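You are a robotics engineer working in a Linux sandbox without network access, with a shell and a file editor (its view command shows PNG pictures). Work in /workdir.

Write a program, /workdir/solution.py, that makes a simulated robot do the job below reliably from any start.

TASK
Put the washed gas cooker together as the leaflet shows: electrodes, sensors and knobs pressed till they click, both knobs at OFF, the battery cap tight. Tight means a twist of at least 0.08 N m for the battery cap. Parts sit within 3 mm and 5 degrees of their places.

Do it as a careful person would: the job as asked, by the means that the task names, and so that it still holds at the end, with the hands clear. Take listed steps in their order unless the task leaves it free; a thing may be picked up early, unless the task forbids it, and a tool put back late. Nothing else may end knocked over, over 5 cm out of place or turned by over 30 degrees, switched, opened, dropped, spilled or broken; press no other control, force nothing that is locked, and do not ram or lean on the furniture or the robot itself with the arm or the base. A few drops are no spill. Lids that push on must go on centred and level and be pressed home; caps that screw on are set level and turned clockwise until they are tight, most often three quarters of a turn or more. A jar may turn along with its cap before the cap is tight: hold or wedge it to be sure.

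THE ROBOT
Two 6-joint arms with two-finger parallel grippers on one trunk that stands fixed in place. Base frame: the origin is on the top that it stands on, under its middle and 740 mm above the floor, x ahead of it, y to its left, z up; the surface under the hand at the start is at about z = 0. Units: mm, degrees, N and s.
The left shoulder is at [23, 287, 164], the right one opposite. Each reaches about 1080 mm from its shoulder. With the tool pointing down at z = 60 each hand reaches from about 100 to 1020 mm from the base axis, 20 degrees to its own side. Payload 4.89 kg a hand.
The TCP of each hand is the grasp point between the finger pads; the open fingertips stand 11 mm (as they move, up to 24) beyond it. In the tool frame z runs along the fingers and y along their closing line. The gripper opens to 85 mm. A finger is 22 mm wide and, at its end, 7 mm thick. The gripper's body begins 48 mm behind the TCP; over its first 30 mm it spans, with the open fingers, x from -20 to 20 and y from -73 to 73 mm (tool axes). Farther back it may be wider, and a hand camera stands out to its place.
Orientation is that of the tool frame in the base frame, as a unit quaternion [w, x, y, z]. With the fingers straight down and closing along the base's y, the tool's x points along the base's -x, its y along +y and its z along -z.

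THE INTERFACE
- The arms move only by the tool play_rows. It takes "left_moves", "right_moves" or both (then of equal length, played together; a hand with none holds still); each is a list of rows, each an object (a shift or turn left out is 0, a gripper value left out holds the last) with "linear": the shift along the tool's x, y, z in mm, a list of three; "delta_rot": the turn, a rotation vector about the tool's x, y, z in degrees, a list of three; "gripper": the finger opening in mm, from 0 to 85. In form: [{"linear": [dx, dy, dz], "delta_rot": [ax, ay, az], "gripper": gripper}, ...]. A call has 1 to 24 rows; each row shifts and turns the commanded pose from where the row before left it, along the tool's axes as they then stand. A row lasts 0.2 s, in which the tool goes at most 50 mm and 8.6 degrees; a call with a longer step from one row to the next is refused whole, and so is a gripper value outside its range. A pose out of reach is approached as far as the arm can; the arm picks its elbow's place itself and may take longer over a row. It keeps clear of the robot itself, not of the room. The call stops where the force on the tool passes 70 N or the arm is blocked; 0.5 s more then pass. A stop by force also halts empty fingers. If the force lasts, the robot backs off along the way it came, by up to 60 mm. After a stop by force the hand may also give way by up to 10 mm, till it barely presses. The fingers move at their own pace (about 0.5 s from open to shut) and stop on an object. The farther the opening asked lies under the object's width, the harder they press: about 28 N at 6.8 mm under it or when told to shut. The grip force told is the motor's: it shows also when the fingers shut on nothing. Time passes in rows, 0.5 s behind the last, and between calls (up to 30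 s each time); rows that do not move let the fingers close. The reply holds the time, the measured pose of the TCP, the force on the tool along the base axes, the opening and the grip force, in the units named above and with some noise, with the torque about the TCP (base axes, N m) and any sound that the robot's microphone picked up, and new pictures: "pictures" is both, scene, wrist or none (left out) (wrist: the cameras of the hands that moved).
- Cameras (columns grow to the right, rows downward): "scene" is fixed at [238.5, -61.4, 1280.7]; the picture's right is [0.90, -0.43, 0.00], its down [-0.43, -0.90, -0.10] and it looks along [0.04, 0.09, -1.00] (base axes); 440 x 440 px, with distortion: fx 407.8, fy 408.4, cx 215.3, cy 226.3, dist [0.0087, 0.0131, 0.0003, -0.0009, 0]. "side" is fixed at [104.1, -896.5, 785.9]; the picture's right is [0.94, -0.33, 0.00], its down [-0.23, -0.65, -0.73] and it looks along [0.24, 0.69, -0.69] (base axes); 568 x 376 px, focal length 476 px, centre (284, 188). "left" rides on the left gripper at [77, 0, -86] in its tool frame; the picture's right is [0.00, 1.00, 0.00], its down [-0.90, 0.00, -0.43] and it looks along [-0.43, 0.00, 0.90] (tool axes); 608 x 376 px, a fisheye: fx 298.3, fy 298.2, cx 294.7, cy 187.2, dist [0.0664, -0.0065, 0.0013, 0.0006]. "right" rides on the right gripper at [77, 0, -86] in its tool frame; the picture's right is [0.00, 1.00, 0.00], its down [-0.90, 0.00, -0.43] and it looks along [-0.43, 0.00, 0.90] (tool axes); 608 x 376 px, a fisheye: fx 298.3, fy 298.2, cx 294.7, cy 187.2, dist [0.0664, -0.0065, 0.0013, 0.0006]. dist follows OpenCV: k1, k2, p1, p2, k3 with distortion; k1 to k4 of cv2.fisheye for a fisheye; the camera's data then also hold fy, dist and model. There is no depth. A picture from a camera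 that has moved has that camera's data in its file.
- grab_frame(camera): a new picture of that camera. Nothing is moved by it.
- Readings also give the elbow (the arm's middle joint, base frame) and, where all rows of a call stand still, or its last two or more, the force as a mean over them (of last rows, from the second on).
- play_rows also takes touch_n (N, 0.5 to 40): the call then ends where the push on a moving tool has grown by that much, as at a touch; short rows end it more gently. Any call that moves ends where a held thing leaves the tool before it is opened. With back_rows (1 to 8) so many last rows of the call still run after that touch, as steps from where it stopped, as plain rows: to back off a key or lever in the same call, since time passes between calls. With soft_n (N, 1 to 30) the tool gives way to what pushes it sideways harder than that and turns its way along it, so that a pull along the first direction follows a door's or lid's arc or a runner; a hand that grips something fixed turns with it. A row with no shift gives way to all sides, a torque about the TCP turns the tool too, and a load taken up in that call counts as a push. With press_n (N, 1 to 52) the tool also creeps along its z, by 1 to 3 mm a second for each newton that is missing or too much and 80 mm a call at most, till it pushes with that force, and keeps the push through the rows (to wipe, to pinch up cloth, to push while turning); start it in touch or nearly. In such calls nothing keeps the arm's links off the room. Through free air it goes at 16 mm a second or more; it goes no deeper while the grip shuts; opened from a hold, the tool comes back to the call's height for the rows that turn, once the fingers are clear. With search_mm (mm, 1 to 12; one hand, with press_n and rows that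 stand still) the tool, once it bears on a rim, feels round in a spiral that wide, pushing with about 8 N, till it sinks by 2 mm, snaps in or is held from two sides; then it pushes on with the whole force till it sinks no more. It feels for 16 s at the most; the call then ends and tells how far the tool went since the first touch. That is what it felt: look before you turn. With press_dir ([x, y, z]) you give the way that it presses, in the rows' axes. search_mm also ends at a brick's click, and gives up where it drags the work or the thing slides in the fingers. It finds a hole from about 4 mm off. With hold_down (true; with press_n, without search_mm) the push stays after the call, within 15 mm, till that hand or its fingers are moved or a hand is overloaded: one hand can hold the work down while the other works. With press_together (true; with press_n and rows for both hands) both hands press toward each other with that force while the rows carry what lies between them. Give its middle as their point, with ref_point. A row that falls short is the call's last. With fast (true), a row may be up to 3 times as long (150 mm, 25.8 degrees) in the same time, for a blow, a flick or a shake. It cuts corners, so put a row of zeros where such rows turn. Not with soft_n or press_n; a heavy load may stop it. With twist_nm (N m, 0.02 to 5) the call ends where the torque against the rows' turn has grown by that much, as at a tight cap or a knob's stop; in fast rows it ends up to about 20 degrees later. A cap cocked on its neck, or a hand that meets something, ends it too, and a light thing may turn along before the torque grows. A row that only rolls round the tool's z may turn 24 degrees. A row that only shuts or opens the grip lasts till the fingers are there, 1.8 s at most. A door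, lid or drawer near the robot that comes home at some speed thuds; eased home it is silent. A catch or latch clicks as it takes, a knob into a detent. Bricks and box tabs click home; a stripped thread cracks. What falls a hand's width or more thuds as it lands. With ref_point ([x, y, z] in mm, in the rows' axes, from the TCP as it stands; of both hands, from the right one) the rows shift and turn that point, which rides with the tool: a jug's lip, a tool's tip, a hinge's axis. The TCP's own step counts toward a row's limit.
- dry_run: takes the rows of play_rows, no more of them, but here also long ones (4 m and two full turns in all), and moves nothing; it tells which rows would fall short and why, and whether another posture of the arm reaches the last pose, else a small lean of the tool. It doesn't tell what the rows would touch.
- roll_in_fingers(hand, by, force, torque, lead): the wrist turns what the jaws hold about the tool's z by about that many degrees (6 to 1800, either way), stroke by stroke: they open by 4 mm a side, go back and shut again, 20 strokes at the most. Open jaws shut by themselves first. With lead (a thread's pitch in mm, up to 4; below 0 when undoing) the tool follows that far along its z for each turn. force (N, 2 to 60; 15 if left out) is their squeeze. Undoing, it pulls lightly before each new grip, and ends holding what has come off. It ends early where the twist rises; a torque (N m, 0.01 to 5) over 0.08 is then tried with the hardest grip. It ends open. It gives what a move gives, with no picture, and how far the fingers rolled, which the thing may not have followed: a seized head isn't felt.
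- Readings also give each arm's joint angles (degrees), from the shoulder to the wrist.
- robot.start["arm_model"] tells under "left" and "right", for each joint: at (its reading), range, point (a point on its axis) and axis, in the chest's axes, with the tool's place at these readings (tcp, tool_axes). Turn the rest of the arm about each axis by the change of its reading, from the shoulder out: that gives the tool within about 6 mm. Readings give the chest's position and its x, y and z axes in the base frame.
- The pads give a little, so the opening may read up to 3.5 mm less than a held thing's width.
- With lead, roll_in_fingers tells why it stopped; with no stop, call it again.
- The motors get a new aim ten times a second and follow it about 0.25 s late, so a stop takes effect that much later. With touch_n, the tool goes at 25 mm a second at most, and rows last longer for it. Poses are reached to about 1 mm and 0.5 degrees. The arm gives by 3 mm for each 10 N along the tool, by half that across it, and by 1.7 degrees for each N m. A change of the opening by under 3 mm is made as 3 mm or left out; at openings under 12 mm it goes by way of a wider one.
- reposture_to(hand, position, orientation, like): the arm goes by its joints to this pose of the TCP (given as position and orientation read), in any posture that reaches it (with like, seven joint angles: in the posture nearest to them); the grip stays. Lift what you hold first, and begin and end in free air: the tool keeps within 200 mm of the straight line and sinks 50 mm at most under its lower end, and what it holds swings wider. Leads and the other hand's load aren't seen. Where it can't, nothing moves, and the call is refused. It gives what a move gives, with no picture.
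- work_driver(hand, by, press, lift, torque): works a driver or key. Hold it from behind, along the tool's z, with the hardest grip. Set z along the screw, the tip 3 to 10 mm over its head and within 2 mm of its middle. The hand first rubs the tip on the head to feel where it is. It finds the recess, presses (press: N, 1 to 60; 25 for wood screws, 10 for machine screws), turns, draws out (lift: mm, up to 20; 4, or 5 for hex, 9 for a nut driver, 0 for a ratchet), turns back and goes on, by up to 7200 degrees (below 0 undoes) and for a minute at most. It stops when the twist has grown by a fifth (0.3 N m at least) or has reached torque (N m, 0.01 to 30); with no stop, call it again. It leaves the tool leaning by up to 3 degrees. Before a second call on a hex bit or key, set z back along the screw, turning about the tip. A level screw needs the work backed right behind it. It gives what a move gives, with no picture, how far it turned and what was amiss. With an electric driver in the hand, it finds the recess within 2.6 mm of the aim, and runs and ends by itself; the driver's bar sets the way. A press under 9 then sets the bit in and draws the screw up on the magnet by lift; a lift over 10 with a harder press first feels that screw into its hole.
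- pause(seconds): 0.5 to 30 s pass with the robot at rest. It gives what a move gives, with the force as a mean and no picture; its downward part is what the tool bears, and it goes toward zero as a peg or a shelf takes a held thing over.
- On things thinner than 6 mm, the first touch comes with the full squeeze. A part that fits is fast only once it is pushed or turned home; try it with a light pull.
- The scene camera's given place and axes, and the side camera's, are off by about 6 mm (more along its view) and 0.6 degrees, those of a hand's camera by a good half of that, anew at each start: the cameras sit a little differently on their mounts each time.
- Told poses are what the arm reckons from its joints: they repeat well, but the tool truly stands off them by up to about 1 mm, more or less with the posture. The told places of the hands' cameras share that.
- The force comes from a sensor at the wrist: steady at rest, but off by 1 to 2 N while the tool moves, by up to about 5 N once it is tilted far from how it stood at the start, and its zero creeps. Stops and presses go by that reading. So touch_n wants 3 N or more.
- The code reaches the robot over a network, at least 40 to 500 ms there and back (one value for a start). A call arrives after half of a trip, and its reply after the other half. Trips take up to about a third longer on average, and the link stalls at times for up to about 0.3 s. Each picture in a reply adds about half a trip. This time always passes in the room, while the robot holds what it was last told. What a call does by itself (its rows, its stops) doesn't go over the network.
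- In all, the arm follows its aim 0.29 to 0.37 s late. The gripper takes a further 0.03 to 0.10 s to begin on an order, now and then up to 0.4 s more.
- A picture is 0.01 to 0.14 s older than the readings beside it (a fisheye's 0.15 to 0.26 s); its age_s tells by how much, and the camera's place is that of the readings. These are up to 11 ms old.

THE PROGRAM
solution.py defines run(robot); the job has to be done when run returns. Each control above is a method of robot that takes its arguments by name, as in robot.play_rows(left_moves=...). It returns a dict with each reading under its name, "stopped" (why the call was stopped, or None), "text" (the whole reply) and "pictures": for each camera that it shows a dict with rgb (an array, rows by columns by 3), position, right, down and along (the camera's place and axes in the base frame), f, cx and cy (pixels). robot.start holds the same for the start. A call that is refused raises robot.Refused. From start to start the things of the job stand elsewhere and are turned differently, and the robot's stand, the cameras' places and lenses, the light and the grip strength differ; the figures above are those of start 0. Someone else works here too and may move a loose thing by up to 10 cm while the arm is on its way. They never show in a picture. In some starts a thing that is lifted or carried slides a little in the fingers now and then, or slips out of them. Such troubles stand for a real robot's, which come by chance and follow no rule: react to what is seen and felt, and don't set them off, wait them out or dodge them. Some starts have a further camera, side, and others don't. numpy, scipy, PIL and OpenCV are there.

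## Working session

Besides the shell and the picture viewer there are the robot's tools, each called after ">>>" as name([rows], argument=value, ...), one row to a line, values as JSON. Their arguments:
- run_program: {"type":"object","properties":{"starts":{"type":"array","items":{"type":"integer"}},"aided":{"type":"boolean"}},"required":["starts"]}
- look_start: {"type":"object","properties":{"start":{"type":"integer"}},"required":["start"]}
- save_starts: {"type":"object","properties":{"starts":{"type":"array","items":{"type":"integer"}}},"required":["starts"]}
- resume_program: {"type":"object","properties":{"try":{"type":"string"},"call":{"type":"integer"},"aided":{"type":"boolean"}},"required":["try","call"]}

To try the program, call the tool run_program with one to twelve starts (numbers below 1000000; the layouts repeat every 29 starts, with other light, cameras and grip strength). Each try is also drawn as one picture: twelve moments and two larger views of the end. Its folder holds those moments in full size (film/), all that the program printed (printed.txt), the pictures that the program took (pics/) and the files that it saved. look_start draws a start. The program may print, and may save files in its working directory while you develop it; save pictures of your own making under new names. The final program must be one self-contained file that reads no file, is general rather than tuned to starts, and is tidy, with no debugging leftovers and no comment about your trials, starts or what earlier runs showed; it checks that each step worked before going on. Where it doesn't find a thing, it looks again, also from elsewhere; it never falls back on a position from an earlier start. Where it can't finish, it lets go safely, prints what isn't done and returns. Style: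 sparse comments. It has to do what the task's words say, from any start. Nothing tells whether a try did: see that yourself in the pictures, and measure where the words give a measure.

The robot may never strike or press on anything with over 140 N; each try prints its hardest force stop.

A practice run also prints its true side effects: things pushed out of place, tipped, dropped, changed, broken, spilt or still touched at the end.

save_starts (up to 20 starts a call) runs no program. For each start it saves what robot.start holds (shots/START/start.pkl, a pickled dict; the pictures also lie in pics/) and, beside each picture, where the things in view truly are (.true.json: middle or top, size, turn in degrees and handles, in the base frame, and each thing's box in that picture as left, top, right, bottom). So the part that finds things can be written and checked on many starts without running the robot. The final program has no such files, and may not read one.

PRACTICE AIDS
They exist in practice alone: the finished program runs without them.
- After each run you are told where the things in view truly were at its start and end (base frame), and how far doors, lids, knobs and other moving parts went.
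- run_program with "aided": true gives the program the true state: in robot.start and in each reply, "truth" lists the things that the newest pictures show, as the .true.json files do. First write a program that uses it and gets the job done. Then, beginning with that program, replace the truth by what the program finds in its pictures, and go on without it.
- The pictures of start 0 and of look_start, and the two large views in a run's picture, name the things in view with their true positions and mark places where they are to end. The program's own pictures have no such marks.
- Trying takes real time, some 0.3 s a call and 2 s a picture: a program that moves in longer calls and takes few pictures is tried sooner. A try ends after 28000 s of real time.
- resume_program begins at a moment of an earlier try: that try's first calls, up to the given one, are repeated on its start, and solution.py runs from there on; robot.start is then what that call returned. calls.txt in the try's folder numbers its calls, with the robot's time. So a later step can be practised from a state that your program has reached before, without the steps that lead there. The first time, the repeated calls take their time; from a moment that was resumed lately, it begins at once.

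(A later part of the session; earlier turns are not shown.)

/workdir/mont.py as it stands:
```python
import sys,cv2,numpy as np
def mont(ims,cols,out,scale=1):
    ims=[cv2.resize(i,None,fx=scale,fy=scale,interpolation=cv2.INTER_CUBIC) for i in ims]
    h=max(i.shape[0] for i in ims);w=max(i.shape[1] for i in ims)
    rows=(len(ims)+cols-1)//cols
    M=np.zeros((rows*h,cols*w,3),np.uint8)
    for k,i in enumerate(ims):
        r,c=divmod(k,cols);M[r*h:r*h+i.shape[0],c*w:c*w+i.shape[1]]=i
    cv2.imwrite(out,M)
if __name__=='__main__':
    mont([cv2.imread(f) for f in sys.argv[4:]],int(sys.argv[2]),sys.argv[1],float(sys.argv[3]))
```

View /workdir/v/a.png

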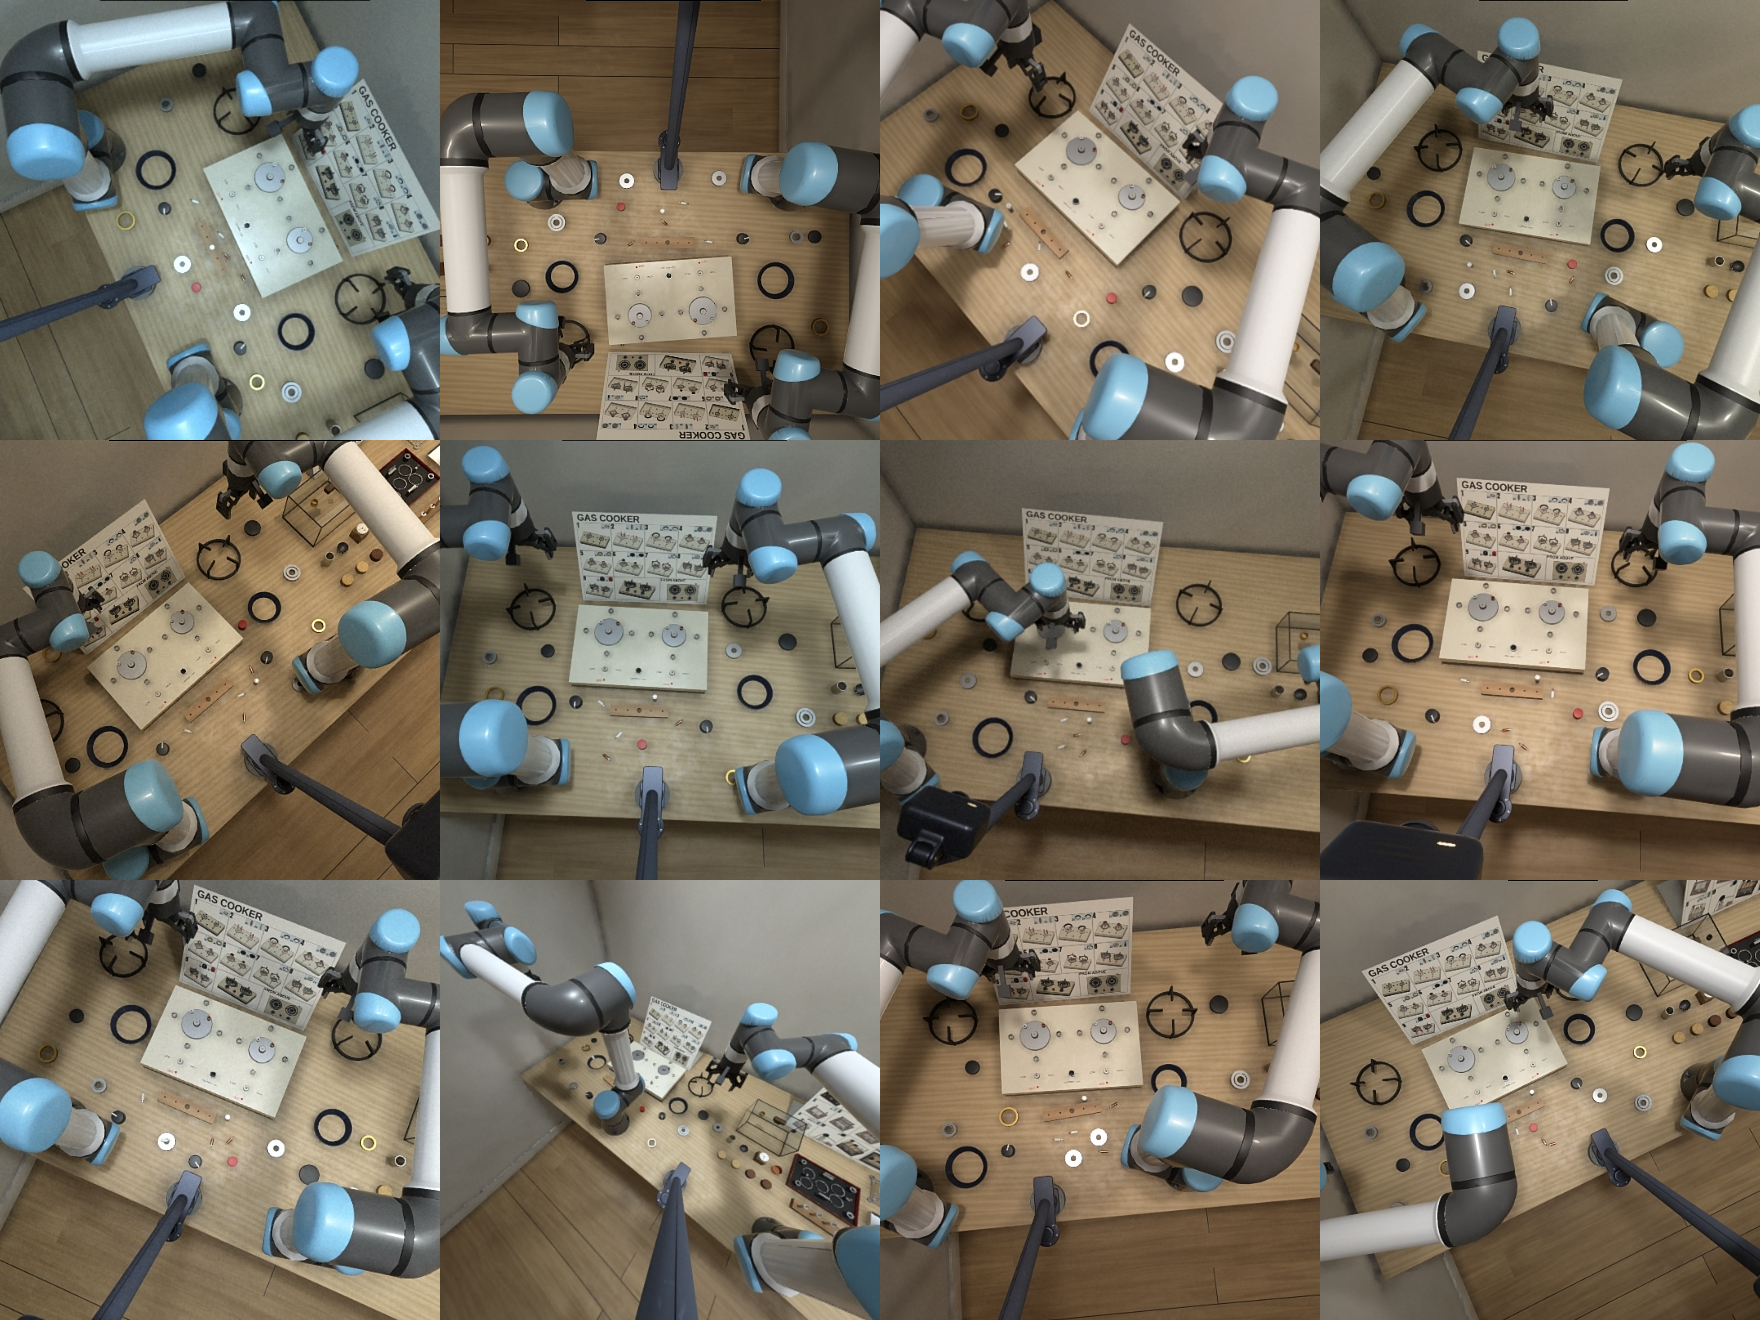

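View /workdir/v/b.png

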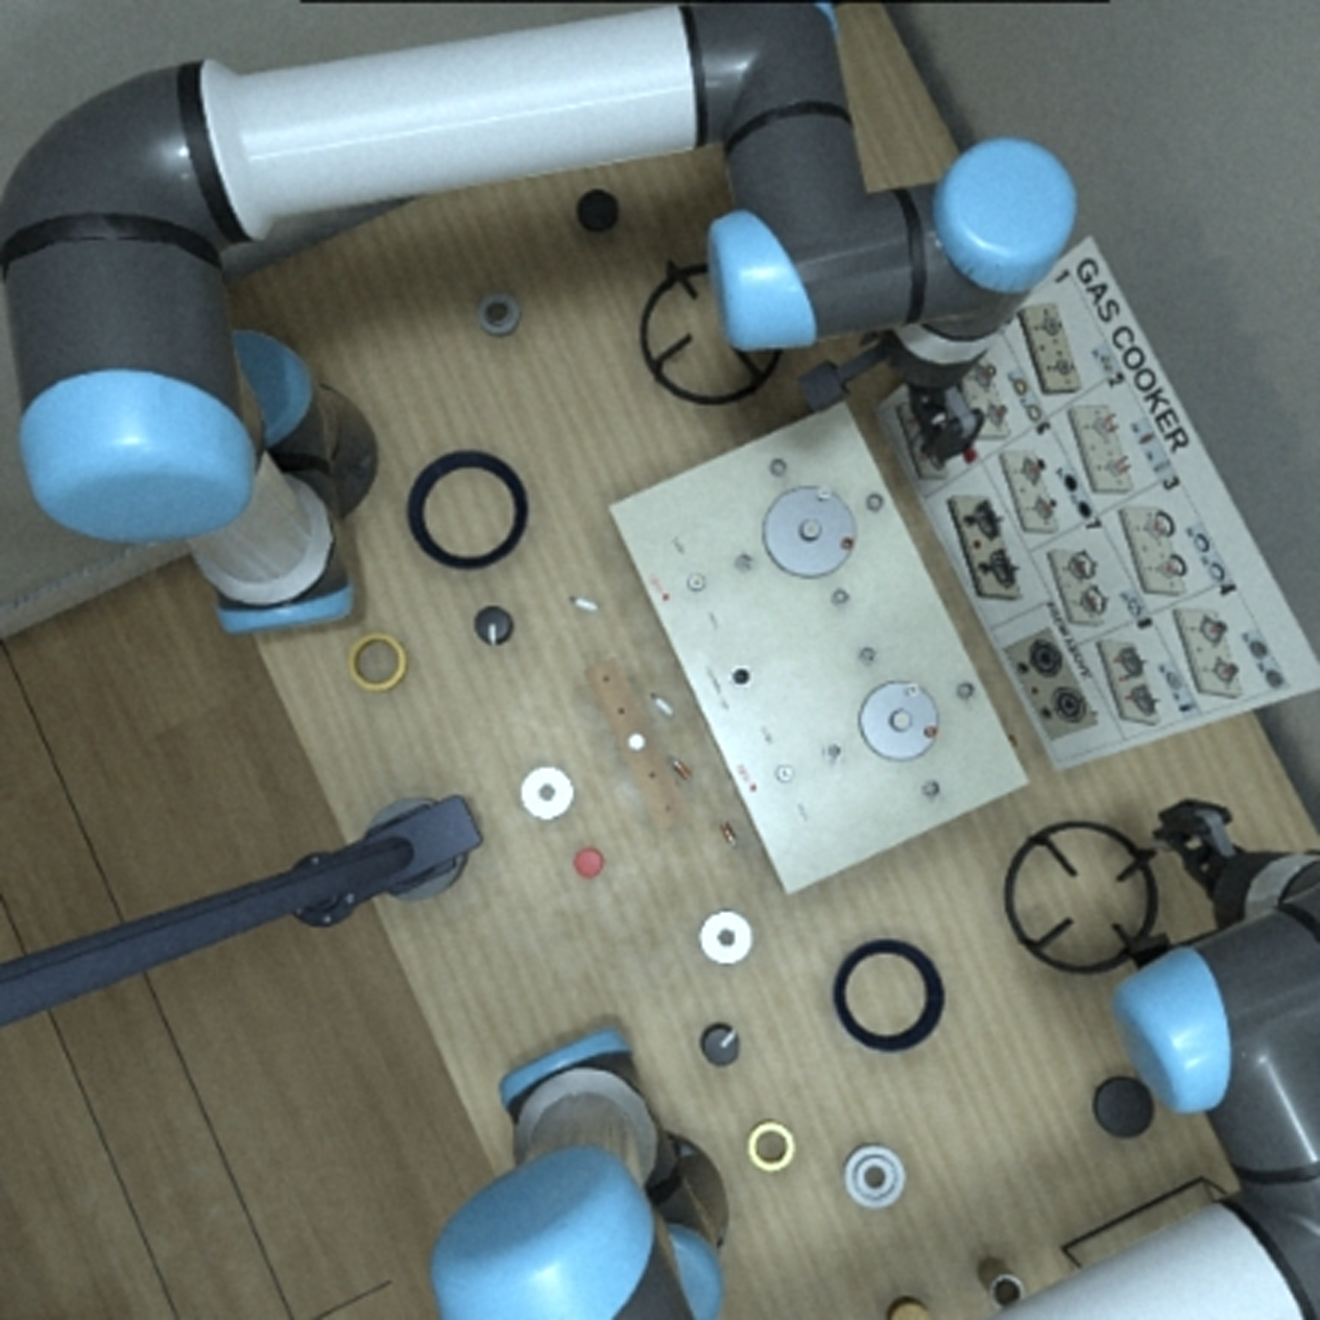

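```bash
cd /workdir; python3 - <<'E'
import pickle,cv2,json,glob
from mont import mont
S=[pickle.load(open(f'shots/{i}/start.pkl','rb')) for i in range(29)]
mont([s['pictures']['scene']['rgb'][...,::-1].copy() for s in S[12:29]],5,'v/a.png',0.9)
for i,s in enumerate(S):
    T={}
    for f in glob.glob(f'shots/{i}/pics/*.true.json'):
        for t in json.load(open(f))['things']: T[(t['name'],tuple(t['centre']))]=t
    b=[t for t in T.values() if 'body' in t['name']][0]
    ab=lambda n:''.join(w[0] for w in n.split())
    print(i,s['arm_model']['left']['point'][0],s['arm_model']['right']['point'][0],s['chest position'],' '.join(f"{ab(t['name'])}({t['centre'][0]:.0f},{t['centre'][1]:.0f})" for t in T.values()))
E
```

```text
0 [60.0, 420.0, 0.0] [60.0, -420.0, 0.0] [0.1, -0.2, 164.1] gcb(455,11) lsr(190,294) lbh(272,-484) lfr(40,190) lbc(525,-531) ps(500,354) kb(140,-5) ssr(362,-334) sbh(307,471) sfr(193,-415) sbc(450,529) ps(580,-330) kb(242,-214) ib(244,0) wse(257,154) cfs(289,-122)
1 [60.0, 420.0, 0.0] [60.0, -420.0, 0.0] [0.2, 0.0, 164.1] gcb(441,10) lsr(372,371) lbh(179,-376) lfr(531,527) lbc(403,-496) ps(599,359) kb(24,176) ssr(362,-357) sbh(223,441) sfr(256,-495) sbc(222,505) ps(584,-336) kb(35,-140) ib(139,-19) wse(241,143) cfs(177,-10)
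2 [60.0, 420.0, 0.0] [60.0, -420.0, 0.0] [0.0, 0.1, 164.0] gcb(457,194) lsr(207,515) lbh(404,-369) lfr(335,664) lbc(427,-223) ps(563,522) kb(139,139) ssr(138,-191) sbh(238,733) sfr(159,-56) sbc(368,541) ps(580,-131) kb(264,-310) ib(219,318) wse(180,297) cfs(141,247)
3 [60.0, 420.0, 0.0] [60.0, -420.0, 0.0] [0.0, 0.0, 164.1] gcb(440,4) lsr(329,339) lbh(230,-309) lfr(325,509) lbc(501,-509) ps(537,342) kb(93,145) ssr(362,-300) sbh(81,277) sfr(68,-260) sbc(415,543) ps(617,-341) kb(357,-424) ib(174,149) wse(118,8) cfs(178,19)
4 [60.0, 420.0, 0.0] [60.0, -420.0, 0.0] [-0.0, 0.0, 163.9] gcb(445,8) lsr(337,326) lbh(386,-500) lfr(692,282) lbc(601,-515) ps(532,442) kb(202,420) ssr(354,-343) sbh(120,264) sfr(190,-435) sbc(363,440) ps(586,-344) kb(90,-255) ib(185,-149) wse(212,111) cfs(227,-169)
5 [60.0, 420.0, 0.0] [60.0, -420.0, 0.0] [0.2, 0.2, 163.9] gcb(449,53) lsr(250,372) lbh(242,-464) lfr(278,508) lbc(491,-426) ps(576,424) kb(153,604) ssr(317,-310) sbh(402,542) sfr(55,-237) sbc(431,358) ps(611,-286) kb(455,-249) ib(282,3) wse(168,109) cfs(101,142)
6 [60.0, 420.0, 0.0] [60.0, -420.0, 0.0] [-0.1, -0.1, 163.9] gcb(446,-100) lsr(117,145) lbh(420,-678) lfr(448,415) lbc(428,-580) ps(568,251) kb(290,253) ssr(235,-484) sbh(161,313) sfr(133,-619) sbc(416,202) ps(615,-470) kb(393,-467) ib(192,-146) wse(109,-68) cfs(95,-135)
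7 [60.0, 420.0, 0.0] [60.0, -420.0, 0.0] [0.1, 0.0, 164.1] gcb(449,5) lsr(368,316) lbh(204,-282) lfr(203,362) lbc(512,-395) ps(635,348) kb(138,77) ssr(349,-408) sbh(435,433) sfr(334,-541) sbc(320,436) ps(691,-356) kb(518,-276) ib(279,-71) wse(265,145) cfs(129,6)
8 [60.0, 420.0, 0.0] [60.0, -420.0, 0.0] [0.1, 0.1, 163.8] gcb(444,64) lsr(410,363) lbh(191,-442) lfr(227,557) lbc(203,-305) ps(610,481) kb(126,115) ssr(358,-319) sbh(198,368) sfr(357,-432) sbc(369,529) ps(648,-288) kb(235,-189) ib(259,-23) wse(127,120) cfs(202,-54)
9 [60.0, 420.0, 0.0] [60.0, -420.0, 0.0] [0.1, 0.1, 163.9] gcb(446,500) lsr(304,818) lbh(236,99) lfr(355,981) lbc(382,58) ps(572,825) kb(84,798) ssr(347,202) sbh(168,1009) sfr(84,192) sbc(443,992) ps(543,165) kb(365,-41) ib(110,580) wse(176,543) cfs(166,478)
10 [60.0, 420.0, 0.0] [60.0, -420.0, 0.0] [0.1, 0.0, 163.9] gcb(456,-105) lsr(119,238) lbh(308,-619) lfr(260,103) lbc(556,-586) ps(576,257) kb(172,-166) ssr(322,-398) sbh(237,285) sfr(199,-494) sbc(424,206) ps(535,-427) kb(116,-84) ib(290,-133) wse(195,-91) cfs(266,-221)
11 [60.0, 420.0, 0.0] [60.0, -420.0, 0.0] [0.1, -0.2, 163.9] gcb(453,195) lsr(315,508) lbh(91,-201) lfr(178,498) lbc(392,-322) ps(542,594) kb(122,705) ssr(420,-117) sbh(397,685) sfr(254,-274) sbc(250,629) ps(590,-180) kb(178,-79) ib(284,132) wse(242,332) cfs(97,144)
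12 [60.0, 420.0, 0.0] [60.0, -420.0, 0.0] [0.1, -0.3, 164.1] gcb(446,0) lsr(342,323) lbh(202,-373) lfr(275,481) lbc(528,-455) ps(558,347) kb(169,234) ssr(327,-299) sbh(190,317) sfr(409,-491) sbc(374,490) ps(505,-316) kb(370,-413) ib(218,-134) wse(153,54) cfs(111,64)
13 [60.0, 420.0, 0.0] [60.0, -420.0, 0.0] [0.2, -0.0, 163.8] gcb(456,186) lsr(350,517) lbh(233,-108) lfr(218,728) lbc(382,-110) ps(577,537) kb(54,543) ssr(110,-189) sbh(237,533) sfr(483,-297) sbc(344,655) ps(522,-151) kb(232,-219) ib(149,243) wse(246,265) cfs(172,141)
14 [60.0, 420.0, 0.0] [60.0, -420.0, 0.0] [-0.0, 0.0, 164.1] gcb(462,11) lsr(319,368) lbh(209,-288) lfr(311,534) lbc(386,-372) ps(602,387) kb(88,198) ssr(207,-444) sbh(195,385) sfr(382,-497) sbc(462,470) ps(621,-345) kb(160,-115) ib(192,-9) wse(213,130) cfs(217,-110)
15 [60.0, 420.0, 0.0] [60.0, -420.0, 0.0] [-0.0, 0.0, 164.0] gcb(446,-100) lsr(384,224) lbh(95,-228) lfr(235,374) lbc(538,-585) ps(599,243) kb(132,-59) ssr(280,-603) sbh(108,229) sfr(234,-476) sbc(448,391) ps(426,-416) kb(206,-373) ib(281,-46) wse(172,20) cfs(156,-127)
16 [60.0, 420.0, 0.0] [60.0, -420.0, 0.0] [-0.0, -0.2, 163.9] gcb(460,1) lsr(413,338) lbh(192,-367) lfr(153,532) lbc(444,-506) ps(610,325) kb(221,351) ssr(398,-349) sbh(132,230) sfr(361,-486) sbc(567,487) ps(571,-345) kb(166,-61) ib(288,50) wse(214,84) cfs(177,-14)
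17 [60.0, 420.0, 0.0] [60.0, -420.0, 0.0] [-0.0, 0.1, 163.9] gcb(446,200) lsr(228,530) lbh(227,-336) lfr(335,729) lbc(282,-200) ps(589,534) kb(245,388) ssr(423,-167) sbh(178,687) sfr(128,-72) sbc(426,567) ps(615,-160) kb(253,-106) ib(285,230) wse(213,318) cfs(180,161)
18 [60.0, 420.0, 0.0] [60.0, -420.0, 0.0] [0.1, 0.1, 163.9] gcb(461,219) lsr(331,556) lbh(159,-168) lfr(251,739) lbc(316,-321) ps(578,567) kb(115,151) ssr(385,-190) sbh(168,645) sfr(158,-28) sbc(366,666) ps(599,-183) kb(258,-205) ib(178,167) wse(264,339) cfs(280,124)
19 [60.0, 420.0, 0.0] [60.0, -420.0, 0.0] [0.2, -0.1, 164.1] gcb(444,-3) lsr(350,315) lbh(350,-521) lfr(197,443) lbc(477,-418) ps(632,318) kb(184,227) ssr(319,-342) sbh(313,460) sfr(195,-281) sbc(548,480) ps(666,-351) kb(116,36) ib(258,-128) wse(278,35) cfs(184,-46)
20 [60.0, 420.0, 0.0] [60.0, -420.0, 0.0] [-0.1, -0.1, 164.0] gcb(455,204) lsr(385,527) lbh(75,-161) lfr(87,650) lbc(496,-274) ps(635,561) kb(175,276) ssr(242,-135) sbh(214,600) sfr(189,-273) sbc(334,715) ps(501,-120) kb(163,-6) ib(271,233) wse(177,291) cfs(192,152)
21 [60.0, 420.0, 0.0] [60.0, -420.0, 0.0] [0.0, 0.1, 163.9] gcb(446,100) lsr(393,474) lbh(193,-98) lfr(257,485) lbc(188,-263) ps(572,447) kb(190,369) ssr(365,-210) sbh(279,620) sfr(408,-427) sbc(441,609) ps(540,-218) kb(117,80) ib(203,11) wse(227,152) cfs(198,68)
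22 [60.0, 420.0, 0.0] [60.0, -420.0, 0.0] [0.3, 0.1, 163.9] gcb(460,-117) lsr(161,210) lbh(298,-562) lfr(387,413) lbc(501,-463) ps(582,238) kb(131,25) ssr(263,-434) sbh(399,272) sfr(159,-554) sbc(562,413) ps(677,-462) kb(110,-193) ib(149,-69) wse(277,-7) cfs(286,-108)
23 [60.0, 420.0, 0.0] [60.0, -420.0, 0.0] [-0.0, 0.0, 164.0] gcb(453,14) lsr(222,356) lbh(244,-453) lfr(446,339) lbc(403,-534) ps(589,402) kb(152,122) ssr(360,-298) sbh(286,537) sfr(238,-237) sbc(358,471) ps(608,-356) kb(144,-283) ib(133,8) wse(149,143) cfs(272,-19)
24 [60.0, 420.0, 0.0] [60.0, -420.0, 0.0] [0.1, -0.0, 164.0] gcb(455,24) lsr(306,333) lbh(181,-374) lfr(179,356) lbc(365,-429) ps(644,393) kb(41,102) ssr(309,-282) sbh(247,151) sfr(529,-543) sbc(439,285) ps(570,-362) kb(119,-163) ib(160,-21) wse(276,29) cfs(226,-183)
25 [60.0, 420.0, 0.0] [60.0, -420.0, 0.0] [0.0, -0.1, 164.0] gcb(449,-45) lsr(339,291) lbh(311,-528) lfr(254,439) lbc(416,-514) ps(598,302) kb(64,263) ssr(344,-372) sbh(123,173) sfr(224,-446) sbc(371,432) ps(589,-403) kb(98,-191) ib(285,-23) wse(173,-27) cfs(155,-69)
26 [60.0, 420.0, 0.0] [60.0, -420.0, 0.0] [0.0, -0.1, 164.0] gcb(448,124) lsr(307,425) lbh(198,-395) lfr(410,563) lbc(464,-423) ps(591,464) kb(183,430) ssr(383,-202) sbh(16,280) sfr(369,-378) sbc(264,548) ps(612,-247) kb(163,-224) ib(167,38) wse(220,224) cfs(276,-22)
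27 [60.0, 420.0, 0.0] [60.0, -420.0, 0.0] [0.1, 0.1, 164.0] gcb(449,213) lsr(377,529) lbh(141,-259) lfr(295,715) lbc(402,-232) ps(601,628) kb(120,534) ssr(323,-100) sbh(54,237) sfr(303,-339) sbc(468,680) ps(569,-110) kb(197,-151) ib(275,278) wse(213,325) cfs(169,171)
28 [60.0, 420.0, 0.0] [60.0, -420.0, 0.0] [-0.1, 0.0, 163.8] gcb(448,-81) lsr(318,257) lbh(272,-471) lfr(522,224) lbc(380,-538) ps(507,381) kb(193,181) ssr(402,-392) sbh(126,285) sfr(399,-629) sbc(333,454) ps(622,-464) kb(190,-409) ib(141,-133) wse(260,75) cfs(239,-139)
```

View /workdir/v/a.png

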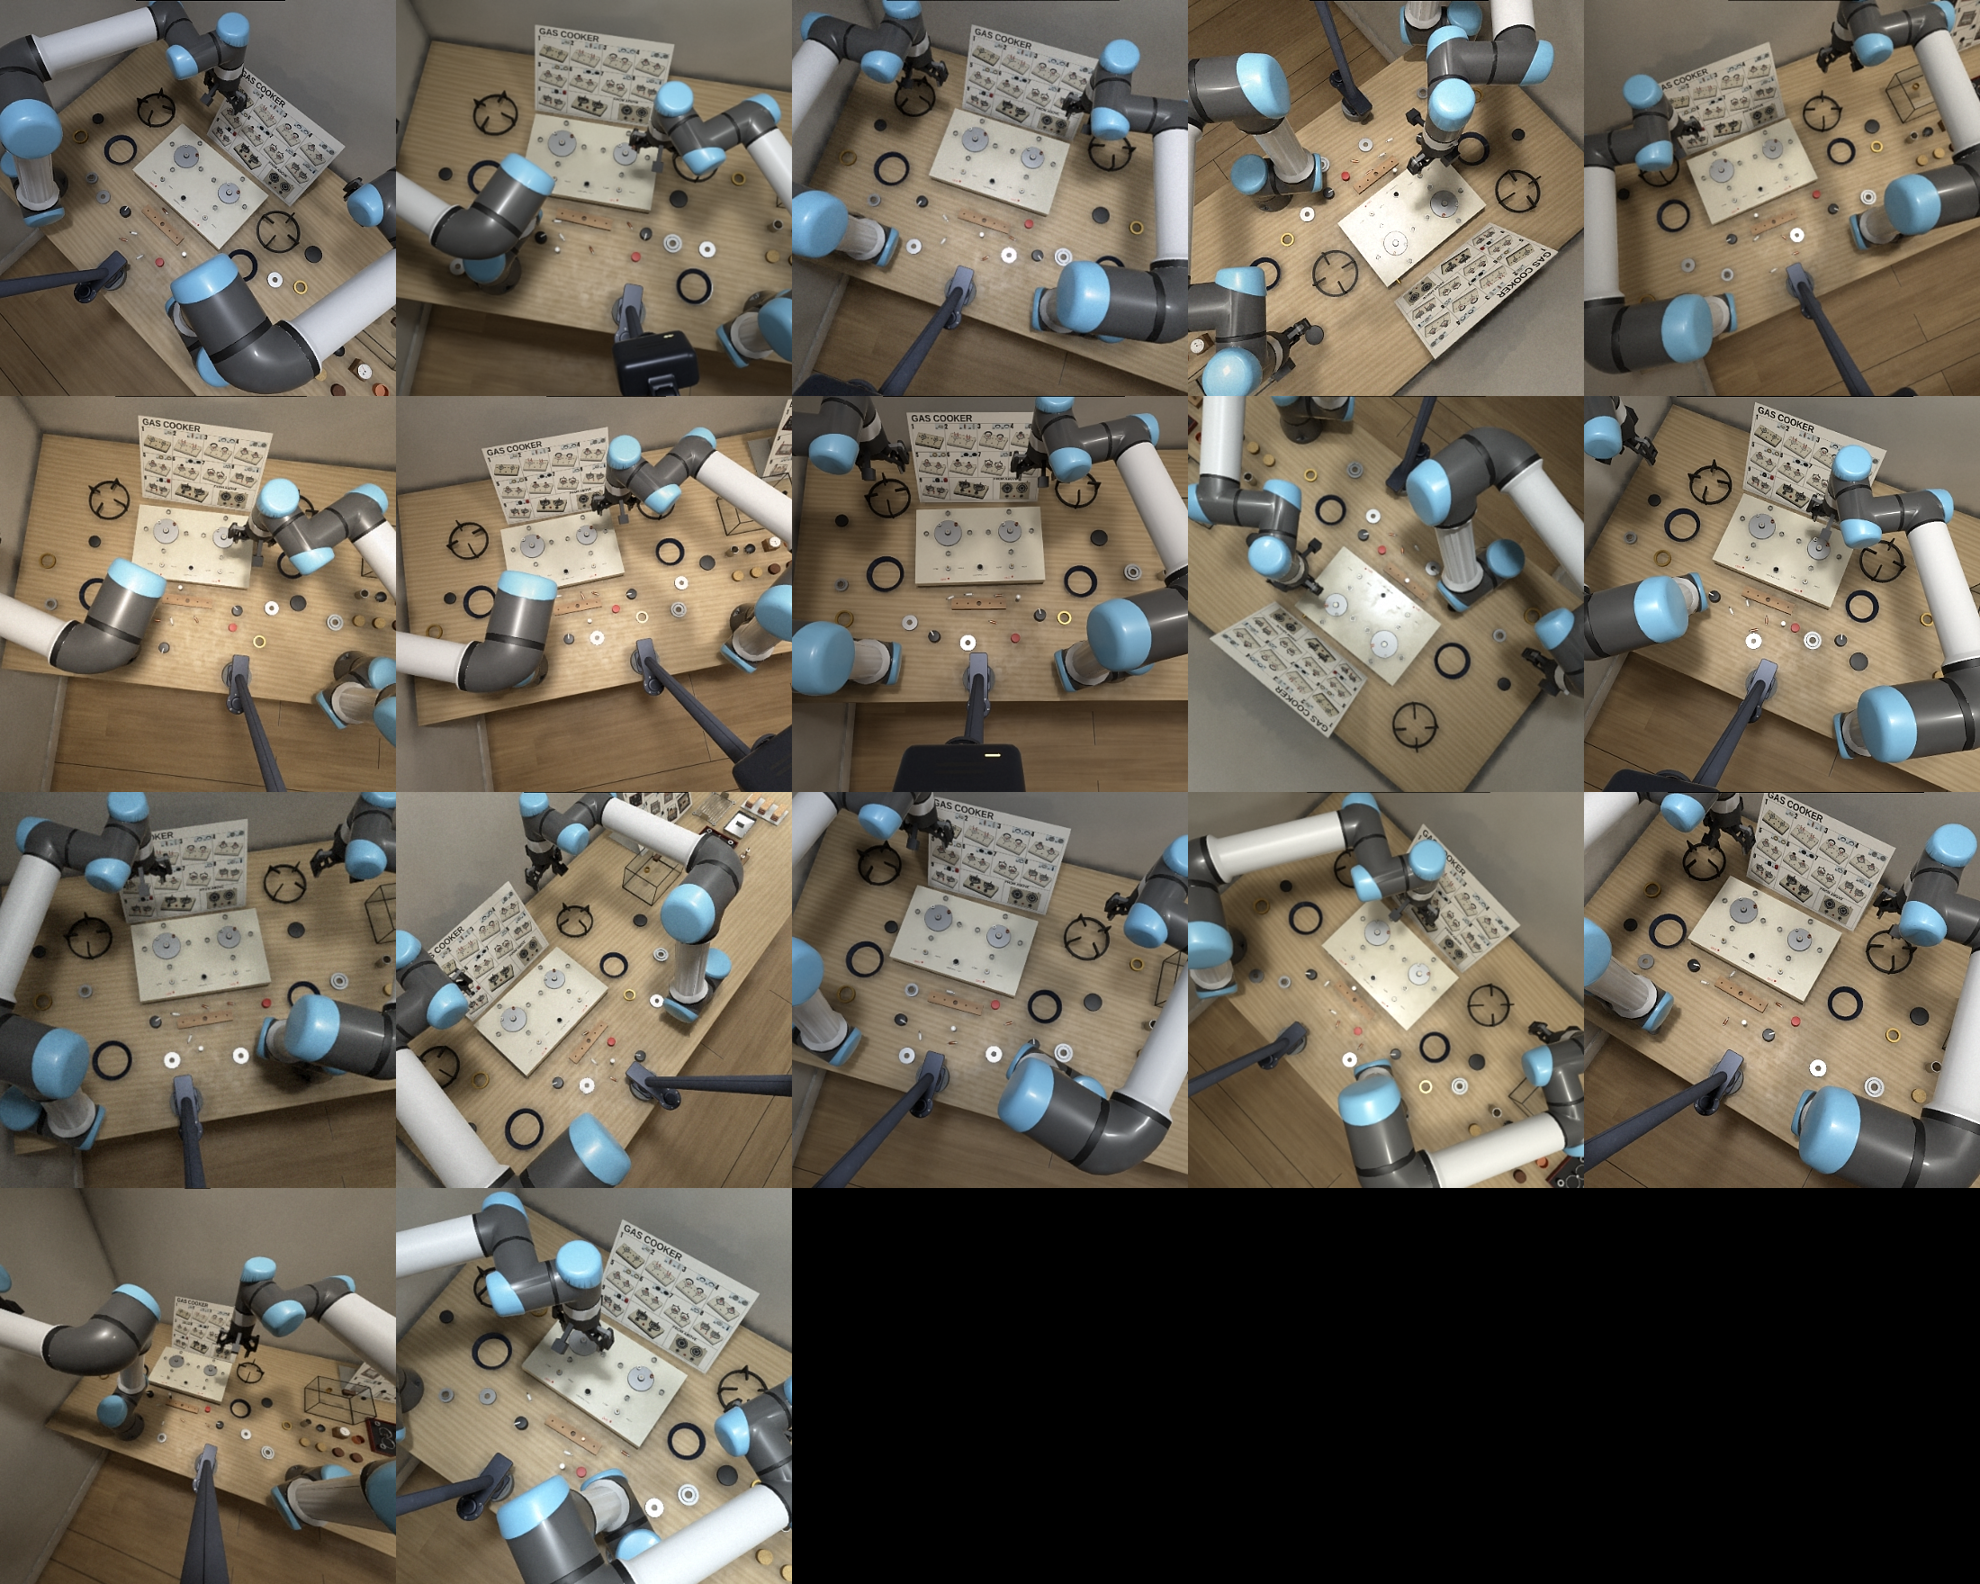

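```bash
cd /workdir; mkdir -p dev; cat > dev/base0.py <<'E'
import numpy as np, cv2, pickle
from scipy.spatial.transform import Rotation as Rot
DOWN=np.array([[-1.,0,0],[0,1,0],[0,0,-1]])
CAMP=np.array([77.,0,-86]); CAMR=np.array([[0,1,0],[-.903,0,-.43],[-.43,0,.903]]).T
def rot(axis,deg):
    a=np.array(axis,float); return Rot.from_rotvec(a/np.linalg.norm(a)*np.radians(deg)).as_matrix()
def down(yaw=0): return rot([0,0,1],yaw)@DOWN
class B:
    def __init__(s,robot):
        s.r=robot; s.last=robot.start; s.n=0; s.log=[]
    def pose(s,h):
        q=s.last[h+'_orientation']
        return np.array(s.last[h+'_position'],float),Rot.from_quat([q[1],q[2],q[3],q[0]]).as_matrix()
    def rows(s,p0,R0,p,R,step=45,ang=8,grip=None):
        rv=Rot.from_matrix(R0.T@R).as_rotvec()
        n=int(max(1,np.ceil(np.linalg.norm(p-p0)/step),np.ceil(np.degrees(np.linalg.norm(rv))/ang)))
        out=[];Rc=R0
        for i in range(n):
            row=dict(linear=(Rc.T@(p-p0)/n).tolist(),delta_rot=(np.degrees(rv)/n).tolist())
            if grip is not None: row['gripper']=grip
            out.append(row); Rc=Rc@Rot.from_rotvec(rv/n).as_matrix()
        return out
    def go(s,h,p,R=None,step=45,ang=8,grip=None,**kw):
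        p0,R0=s.pose(h)
        if R is None: R=R0
        rows=s.rows(p0,R0,np.array(p,float),R,step,ang,grip)
        for i in range(0,len(rows),24):
            s.last=s.r.play_rows(**{h+'_moves':rows[i:i+24]},**kw)
            if s.last['stopped']: print('STOP',s.last['stopped']); break
        p1,R1=s.pose(h)
        print(h,'go',np.round(p,1),'err',np.round(p1-p,1),round(np.degrees(np.linalg.norm(Rot.from_matrix(R1.T@R).as_rotvec())),2),'F',s.last[h+'_contact_force'],'q',s.last[h+'_joint angles'],'t',s.last['time_s'])
        return s.last
    def snap(s,cam,tag=''):
        rep=s.r.grab_frame(camera=cam)
        pic=rep['pictures'][cam]
        s.log.append((tag,cam,pic,{k:v for k,v in s.last.items() if k!='pictures'},rep.get('truth')))
        pickle.dump(s.log,open('log.pkl','wb'))
        return pic
    def lookat(s,h,target,dist,az,el,tag=''):
        # camera looks at target, heading az, depression el
        d=rot([0,0,1],az)@np.array([np.cos(np.radians(el)),0,-np.sin(np.radians(el))])
        R=rot([0,0,1],az)@rot([0,1,0],el-64.54)@DOWN
        p=np.array(target)-d*dist-R@CAMP
        s.go(h,p,R); s.last=s.r.pause(seconds=0.5)
        return s.snap(h,tag)
E
cat > dev/geo.py <<'E'
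import numpy as np,cv2
def ray(pic,uv):
    uv=np.atleast_2d(np.array(uv,float))
    K=np.array([[pic['f'],0,pic['cx']],[0,pic.get('fy',pic['f']),pic['cy']],[0,0,1]])
    if pic.get('model')=='fisheye': n=cv2.fisheye.undistortPoints(uv[:,None],K,np.array(pic['dist']))[:,0]
    else: n=cv2.undistortPoints(uv[:,None],K,np.array(pic.get('dist',[0]*5),float))[:,0]
    d=n[:,:1]*pic['right']+n[:,1:]*pic['down']+pic['along']
    return d/np.linalg.norm(d,axis=1,keepdims=True)
def onz(pic,uv,z):
    d=ray(pic,uv); return pic['position']+d*((z-pic['position'][2])/d[:,2])[:,None]
def proj(pic,P):
    P=np.array(P,float); v=P-pic['position']
    x,y,z=v@pic['right'],v@pic['down'],v@pic['along']
    if pic.get('model')=='fisheye':
        r=np.hypot(x,y)+1e-9; th=np.arctan2(r,z); k=pic['dist']; t2=th*th
        s=th*(1+t2*(k[0]+t2*(k[1]+t2*(k[2]+t2*k[3]))))/r; a,b=x*s,y*s
    else:
        a,b=x/z,y/z
        if 'dist' in pic:
            k1,k2,p1,p2,k3=pic['dist']; r2=a*a+b*b; s=1+r2*(k1+r2*(k2+r2*k3))
            a,b=a*s+2*p1*a*b+p2*(r2+2*a*a),b*s+p1*(r2+2*b*b)+2*p2*a*b
    return np.stack([pic['cx']+pic['f']*a,pic['cy']+pic.get('fy',pic['f'])*b],-1)
def tri(obs):
    A=np.zeros((3,3));b=np.zeros(3)
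    for pic,uv in obs:
        d=ray(pic,uv)[0];M=np.eye(3)-np.outer(d,d);A+=M;b+=M@pic['position']
    return np.linalg.solve(A,b)
def plane(pic,c,ex,ey,w,h,res):
    u=(np.arange(int(w/res))+.5)*res-w/2; v=(np.arange(int(h/res))+.5)*res-h/2
    P=np.array(c,float)+u[None,:,None]*np.array(ex,float)+v[:,None,None]*np.array(ey,float)
    m=proj(pic,P).astype(np.float32)
    return cv2.remap(pic['rgb'],m[...,0],m[...,1],cv2.INTER_CUBIC)
def top(pic,c,w,h,res): return plane(pic,c,[0,-1,0],[-1,0,0],w,h,res)
E
python3 - <<'E'
import sys;sys.path.insert(0,'dev')
from geo import *
import pickle
S=pickle.load(open('shots/0/start.pkl','rb'))['pictures']
print(tri([(S['scene'],(1058/3,768/3)),(S['right'],(353,143))]))
print(tri([(S['scene'],(1090/3,238/3)),(S['left'],(355,376))]))
print(tri([(S['scene'],(876/3,402/3)),(S['left'],(335,157))]))
print(onz(S['scene'],[(611/3,508/3),(789/3,892/3),(1027/3,780/3),(843/3,402/3)],60))
E
```

```text
[ 620.91429281 -215.86667881   30.08830011]
[801.8326909  215.17726058 243.95210486]
[ 667.42099274  229.61148408 -106.64423818]
[[ 331.97926454  216.90036583   60.        ]
 [ 325.73887171 -206.46841089   60.        ]
 [ 587.72379807 -209.58704897   60.        ]
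 [ 593.78513433  214.39235669   60.        ]]
```

```bash
cd /workdir; cat dev/base0.py > solution.py; cat >> solution.py <<'E'
def run(robot):
    b=B(robot)
    print(sorted(robot.start.keys()))
    b.go('right',[450,-500,330],down(0))
    b.go('left',[480,147,343],down(0))
    for (x,z) in [(775,220),(725,150),(670,80)]:
        for y in (170,60,-50,-150):
            b.lookat('left',[x-15,y,z-15],200,0,42,'leaf')
    b.go('left',[450,0,300],down(0))
    for t in [(510,110),(510,-90),(375,110),(375,10),(375,-90)]:
        b.lookat('left',[t[0],t[1],60],200,0,64.54,'body')
    b.go('left',[450,0,300],down(0))
    b.lookat('left',[450,10,60],400,0,64.54,'body')
    b.go('left',[300,100,250],down(0))
    b.lookat('left',[250,120,0],220,0,64.54,'parts')
    b.lookat('left',[250,0,0],220,0,64.54,'parts')
    b.lookat('left',[270,-100,0],220,0,64.54,'parts')
    b.go('left',[400,200,300],down(0))
    print(b.last['text'])
E
```

```text
(no output)
```

>>> run_program(starts=[0], aided=true)

```text
start 0: the program ran to its end; ended at 67 s after 69 calls; force stops 0; side effects: none; picture: runs/003_start0/film.png
truly, at the start (base frame, mm): gas cooker body middle [455.0, 11.0, 43.0], turned -91.0 degrees; large spill ring middle [190.0, 294.0, 8.0], turned 101.0 degrees; large burner head middle [272.0, -484.0, 10.0], turned 13.0 degrees; large flame ring middle [40.0, 190.0, 6.0], turned -7.0 degrees; large burner cap middle [525.0, -531.0, 7.0], turned -2.0 degrees; pan support middle [500.0, 354.0, 30.0], turned -168.0 degrees; knob bezel middle [140.0, -5.0, 4.0], turned -41.0 degrees; small spill ring middle [362.0, -334.0, 8.0], turned -120.0 degrees; small burner head middle [307.0, 471.0, 10.0], turned 83.0 degrees; small flame ring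 middle [193.0, -415.0, 6.0], turned -15.0 degrees; small burner cap middle [450.0, 529.0, 7.0], turned -156.0 degrees; pan support middle [580.0, -330.0, 30.0], turned 13.0 degrees; knob bezel middle [242.0, -214.0, 4.0], turned 176.0 degrees; ignition battery middle [244.0, 0.0, 29.0], turned -90.0 degrees; white spark electrode middle [257.0, 154.0, 5.0], turned 135.0 degrees; copper flame sensor middle [289.0, -122.0, 5.0], turned -90.0 degrees
truly, at the end (base frame, mm): gas cooker body middle [455.0, 11.0, 43.0], turned -91.0 degrees; large spill ring middle [190.0, 294.0, 8.0], turned 101.0 degrees; large burner head middle [272.0, -484.0, 10.0], turned 13.0 degrees; large flame ring middle [40.0, 190.0, 6.0], turned -7.0 degrees; large burner cap middle [525.0, -531.0, 7.0], turned -2.0 degrees; pan support middle [500.0, 354.0, 30.0], turned -168.0 degrees; knob bezel middle [140.0, -5.0, 4.0], turned -41.0 degrees; small spill ring middle [362.0, -334.0, 8.0], turned -120.0 degrees; small burner head middle [307.0, 471.0, 10.0], turned 83.0 degrees; small flame ring middle [193.0, -415.0, 6.0], turned -15.0 degrees; small burner cap middle [450.0, 529.0, 7.0], turned -156.0 degrees; pan support middle [580.0, -330.0, 30.0], turned 13.0 degrees; knob bezel middle [242.0, -214.0, 4.0], turned 176.0 degrees; ignition battery middle [244.0, 0.0, 29.0], turned -90.0 degrees; white spark electrode middle [257.0, 154.0, 5.0], turned 135.0 degrees; copper flame sensor middle [289.0, -122.0, 5.0], turned -90.0 degrees

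left go [ 610.5 -150.   148.9] err [0.1 0.  0.3] 0.36 F [-0.8, 0.5, -0.4] q [40.6, 38.3, 0.0, 74.7, 130.2, 104.3, 38.6] t 34.6
left go [450   0 300] err [-0.4 -0.3  0.3] 0.26 F [0.3, -0.2, -0.5] q [33.7, 9.0, 0.0, 87.1, 96.4, 90.1, 33.7] t 37.7
left go [501.  110.  154.6] err [-0.   0.6 -0.4] 0.11 F [-0.4, 0.4, 0.0] q [20.6, 10.4, 0.0, 107.8, 118.1, 90.0, 20.7] t 39.3
left go [501.  -90.  154.6] err [-0.3 -0.3 -0.3] 0.26 F [0.0, 0.2, -0.4] q [37.8, 27.6, 0.0, 83.9, 111.3, 90.1, 37.8] t 42.4
left go [366.  110.  154.6] err [-0.   0.2 -0.4] 0.36 F [0.3, 0.6, -0.3] q [27.2, -3.8, 0.0, 123.1, 119.4, 89.7, 27.2] t 45.5
left go [366.   10.  154.6] err [-0.1  0.  -0.1] 0.41 F [-0.1, 0.4, -0.1] q [38.3, 6.9, 0.0, 112.0, 118.9, 90.4, 38.3] t 47.9
left go [366.  -90.  154.6] err [-0.  -0.9  0.2] 0.2 F [0.0, 0.4, -0.6] q [46.1, 17.6, 0.0, 98.4, 115.9, 90.0, 46.1] t 50.4
left go [450   0 300] err [0.3 0.6 0.7] 0.28 F [0.2, -0.4, 0.0] q [33.4, 9.0, 0.0, 87.0, 96.0, 89.7, 33.5] t 53.3
left go [355.   10.  335.2] err [-0.  -0.3 -0.3] 0.2 F [0.5, 0.7, -0.2] q [38.9, -0.7, 0.0, 92.5, 91.9, 89.9, 38.9] t 54.5
left go [300 100 250] err [-0.1  0.4  0.3] 0.28 F [0.0, -0.1, -0.2] q [33.4, -14.6, 0.0, 116.8, 102.3, 89.8, 33.4] t 57.2
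left go [232.4 120.  112.6] err [0.1 0.7 0.5] 0.36 F [0.3, 0.7, 0.2] q [37.1, -14.4, 0.0, 138.7, 124.2, 89.9, 36.8] t 58.7
left go [232.4   0.  112.6] err [-0.1 -0.4  0.3] 0.4 F [-0.2, 0.4, -0.6] q [50.7, 2.6, 0.0, 123.9, 126.6, 90.3, 50.9] t 61.2
left go [ 252.4 -100.   112.6] err [-0.5  0.1 -0.5] 0.43 F [-0.1, 0.4, -0.4] q [55.8, 15.5, 0.0, 108.4, 123.7, 90.0, 55.5] t 63.7
left go [400 200 300] err [-0.7 -0.5  1. ] 0.28 F [0.1, 0.4, 0.1] q [13.6, -14.8, 0.0, 109.5, 94.6, 89.9, 13.8] t 67.4
time_s: 67.4
left_position: [399.3, 199.5, 301.0]
left_orientation: [-0.001, -0.002, 1.0, -0.001]
left_contact_force: [0.1, 0.4, 0.1]
left_moment: [-0.07, -0.01, -0.01]
left_width: 85.2
left_grasp_force: 0.1
left_joint angles: [13.6, -14.8, 0.0, 109.5, 94.6, 89.9, 13.8]
left_elbow: [-47.0, 438.9, 575.1]
right_position: [449.7, -500.2, 329.5]
right_orientation: [-0.001, 0.0, 1.0, 0.0]
right_contact_force: [0.1, -0.4, 0.3]
right_moment: [0.06, 0.01, 0.01]
right_width: 85.2
right_grasp_force: 0.1
right_joint angles: [-31.3, -16.0, 0.0, 106.1, 90.1, 90.0, -31.3]
right_elbow: [-36.1, -353.0, 573.0]
left joints allow a turn about the tool's z of: [180.0, -160.0]
chest position: [0.1, -0.2, 164.1]
chest axes: [[1.0, 0.0001, 0.0], [-0.0001, 1.0, 0.0], [0.0, 0.0, 1.0]]
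```

```bash
cd /workdir; ls runs/003_start0 runs/003_start0/pics | head -50; python3 - <<'E'
import pickle,cv2
from mont import mont
L=pickle.load(open('runs/003_start0/log.pkl','rb'))
ims=[cv2.rotate(l[2]['rgb'][...,::-1].copy(),cv2.ROTATE_180) for l in L]
mont(ims[:12],3,'v/a.png',1)
mont(ims[12:],3,'v/b.png',1)
print(L[-1][4])
E
```

```text
runs/003_start0:
calls.txt
film
film.png
log.pkl
pics
printed.txt
solution.py

runs/003_start0/pics:
000_left.json
000_left.png
000_right.json
000_right.png
000_scene.json
000_scene.png
000_side.json
000_side.png
006_left.json
006_left.png
009_left.json
009_left.png
013_left.json
013_left.png
016_left.json
016_left.png
020_left.json
020_left.png
023_left.json
023_left.png
027_left.json
027_left.png
030_left.json
030_left.png
034_left.json
034_left.png
037_left.json
037_left.png
040_left.json
040_left.png
044_left.json
044_left.png
049_left.json
049_left.png
052_left.json
052_left.png
056_left.json
056_left.png
059_left.json
059_left.png
[{'name': 'gas cooker body', 'centre': [455.0, 11.0, 43.0], 'size': [420.0, 278.0, 85.0], 'yaw': -91.0, 'tilt': 0, 'foot_top_z': [0.0, 85.0]}, {'name': 'large spill ring', 'centre': [190.0, 294.0, 8.0], 'size': [127.0, 127.0, 15.0], 'yaw': 101.0, 'tilt': 0, 'foot_top_z': [0.0, 15.0]}, {'name': 'large burner head', 'centre': [272.0, -484.0, 10.0], 'size': [59.0, 59.0, 20.0], 'yaw': 13.0, 'tilt': 0, 'foot_top_z': [0.0, 21.0]}, {'name': 'large flame ring', 'centre': [40.0, 190.0, 6.0], 'size': [59.0, 59.0, 12.0], 'yaw': -7.0, 'tilt': 0, 'foot_top_z': [0.0, 12.0]}, {'name': 'large burner cap', 'centre': [525.0, -531.0, 7.0], 'size': [59.0, 59.0, 14.0], 'yaw': -2.0, 'tilt': 0, 'foot_top_z': [0.0, 15.0]}, {'name': 'pan support', 'centre': [500.0, 354.0, 30.0], 'size': [153.0, 153.0, 59.0], 'yaw': -168.0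, 'tilt': 0, 'foot_top_z': [0.0, 59.0]}, {'name': 'knob bezel', 'centre': [140.0, -5.0, 4.0], 'size': [54.0, 52.0, 8.0], 'yaw': -41.0, 'tilt': 0, 'foot_top_z': [0.0, 9.0]}, {'name': 'small spill ring', 'centre': [362.0, -334.0, 8.0], 'size': [112.0, 112.0, 15.0], 'yaw': -120.0, 'tilt': 0, 'foot_top_z': [0.0, 15.0]}, {'name': 'small burner head', 'centre': [307.0, 471.0, 10.0], 'size': [44.0, 44.0, 20.0], 'yaw': 83.0, 'tilt': 0, 'foot_top_z': [0.0, 21.0]}, {'name': 'small flame ring', 'centre': [193.0, -415.0, 6.0], 'size': [44.0, 44.0, 12.0], 'yaw': -15.0, 'tilt': 0, 'foot_top_z': [0.0, 12.0]}, {'name': 'small burner cap', 'centre': [450.0, 529.0, 7.0], 'size': [45.0, 45.0, 14.0], 'yaw': -156.0, 'tilt': 0, 'foot_top_z': [0.0, 15.0]}, {'name': 'pan support', 'centre': [580.0, -330.0, 30.0], 'size': [153.0, 153.0, 59.0], 'yaw': 13.0, 'tilt': 0, 'foot_top_z': [0.0, 59.0]}, {'name': 'knob bezel', 'centre': [242.0, -214.0, 4.0], 'size': [54.0, 52.0, 8.0], 'yaw': 176.0, 'tilt': 0, 'foot_top_z': [0.0, 9.0]}, {'name': 'ignition battery', 'centre': [244.0, 0.0, 29.0], 'size': [14.0, 14.0, 50.0], 'yaw': -90.0, 'tilt': 0, 'foot_top_z': [4.0, 54.0]}, {'name': 'white spark electrode', 'centre': [257.0, 154.0, 5.0], 'size': [9.0, 9.0, 33.0], 'yaw': 135.0, 'tilt': 90, 'foot_top_z': [0.0, 9.0]}, {'name': 'copper flame sensor', 'centre': [289.0, -122.0, 5.0], 'size': [9.0, 9.0, 33.0], 'yaw': -90.0, 'tilt': 90, 'foot_top_z': [0.0, 9.0]}]
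```

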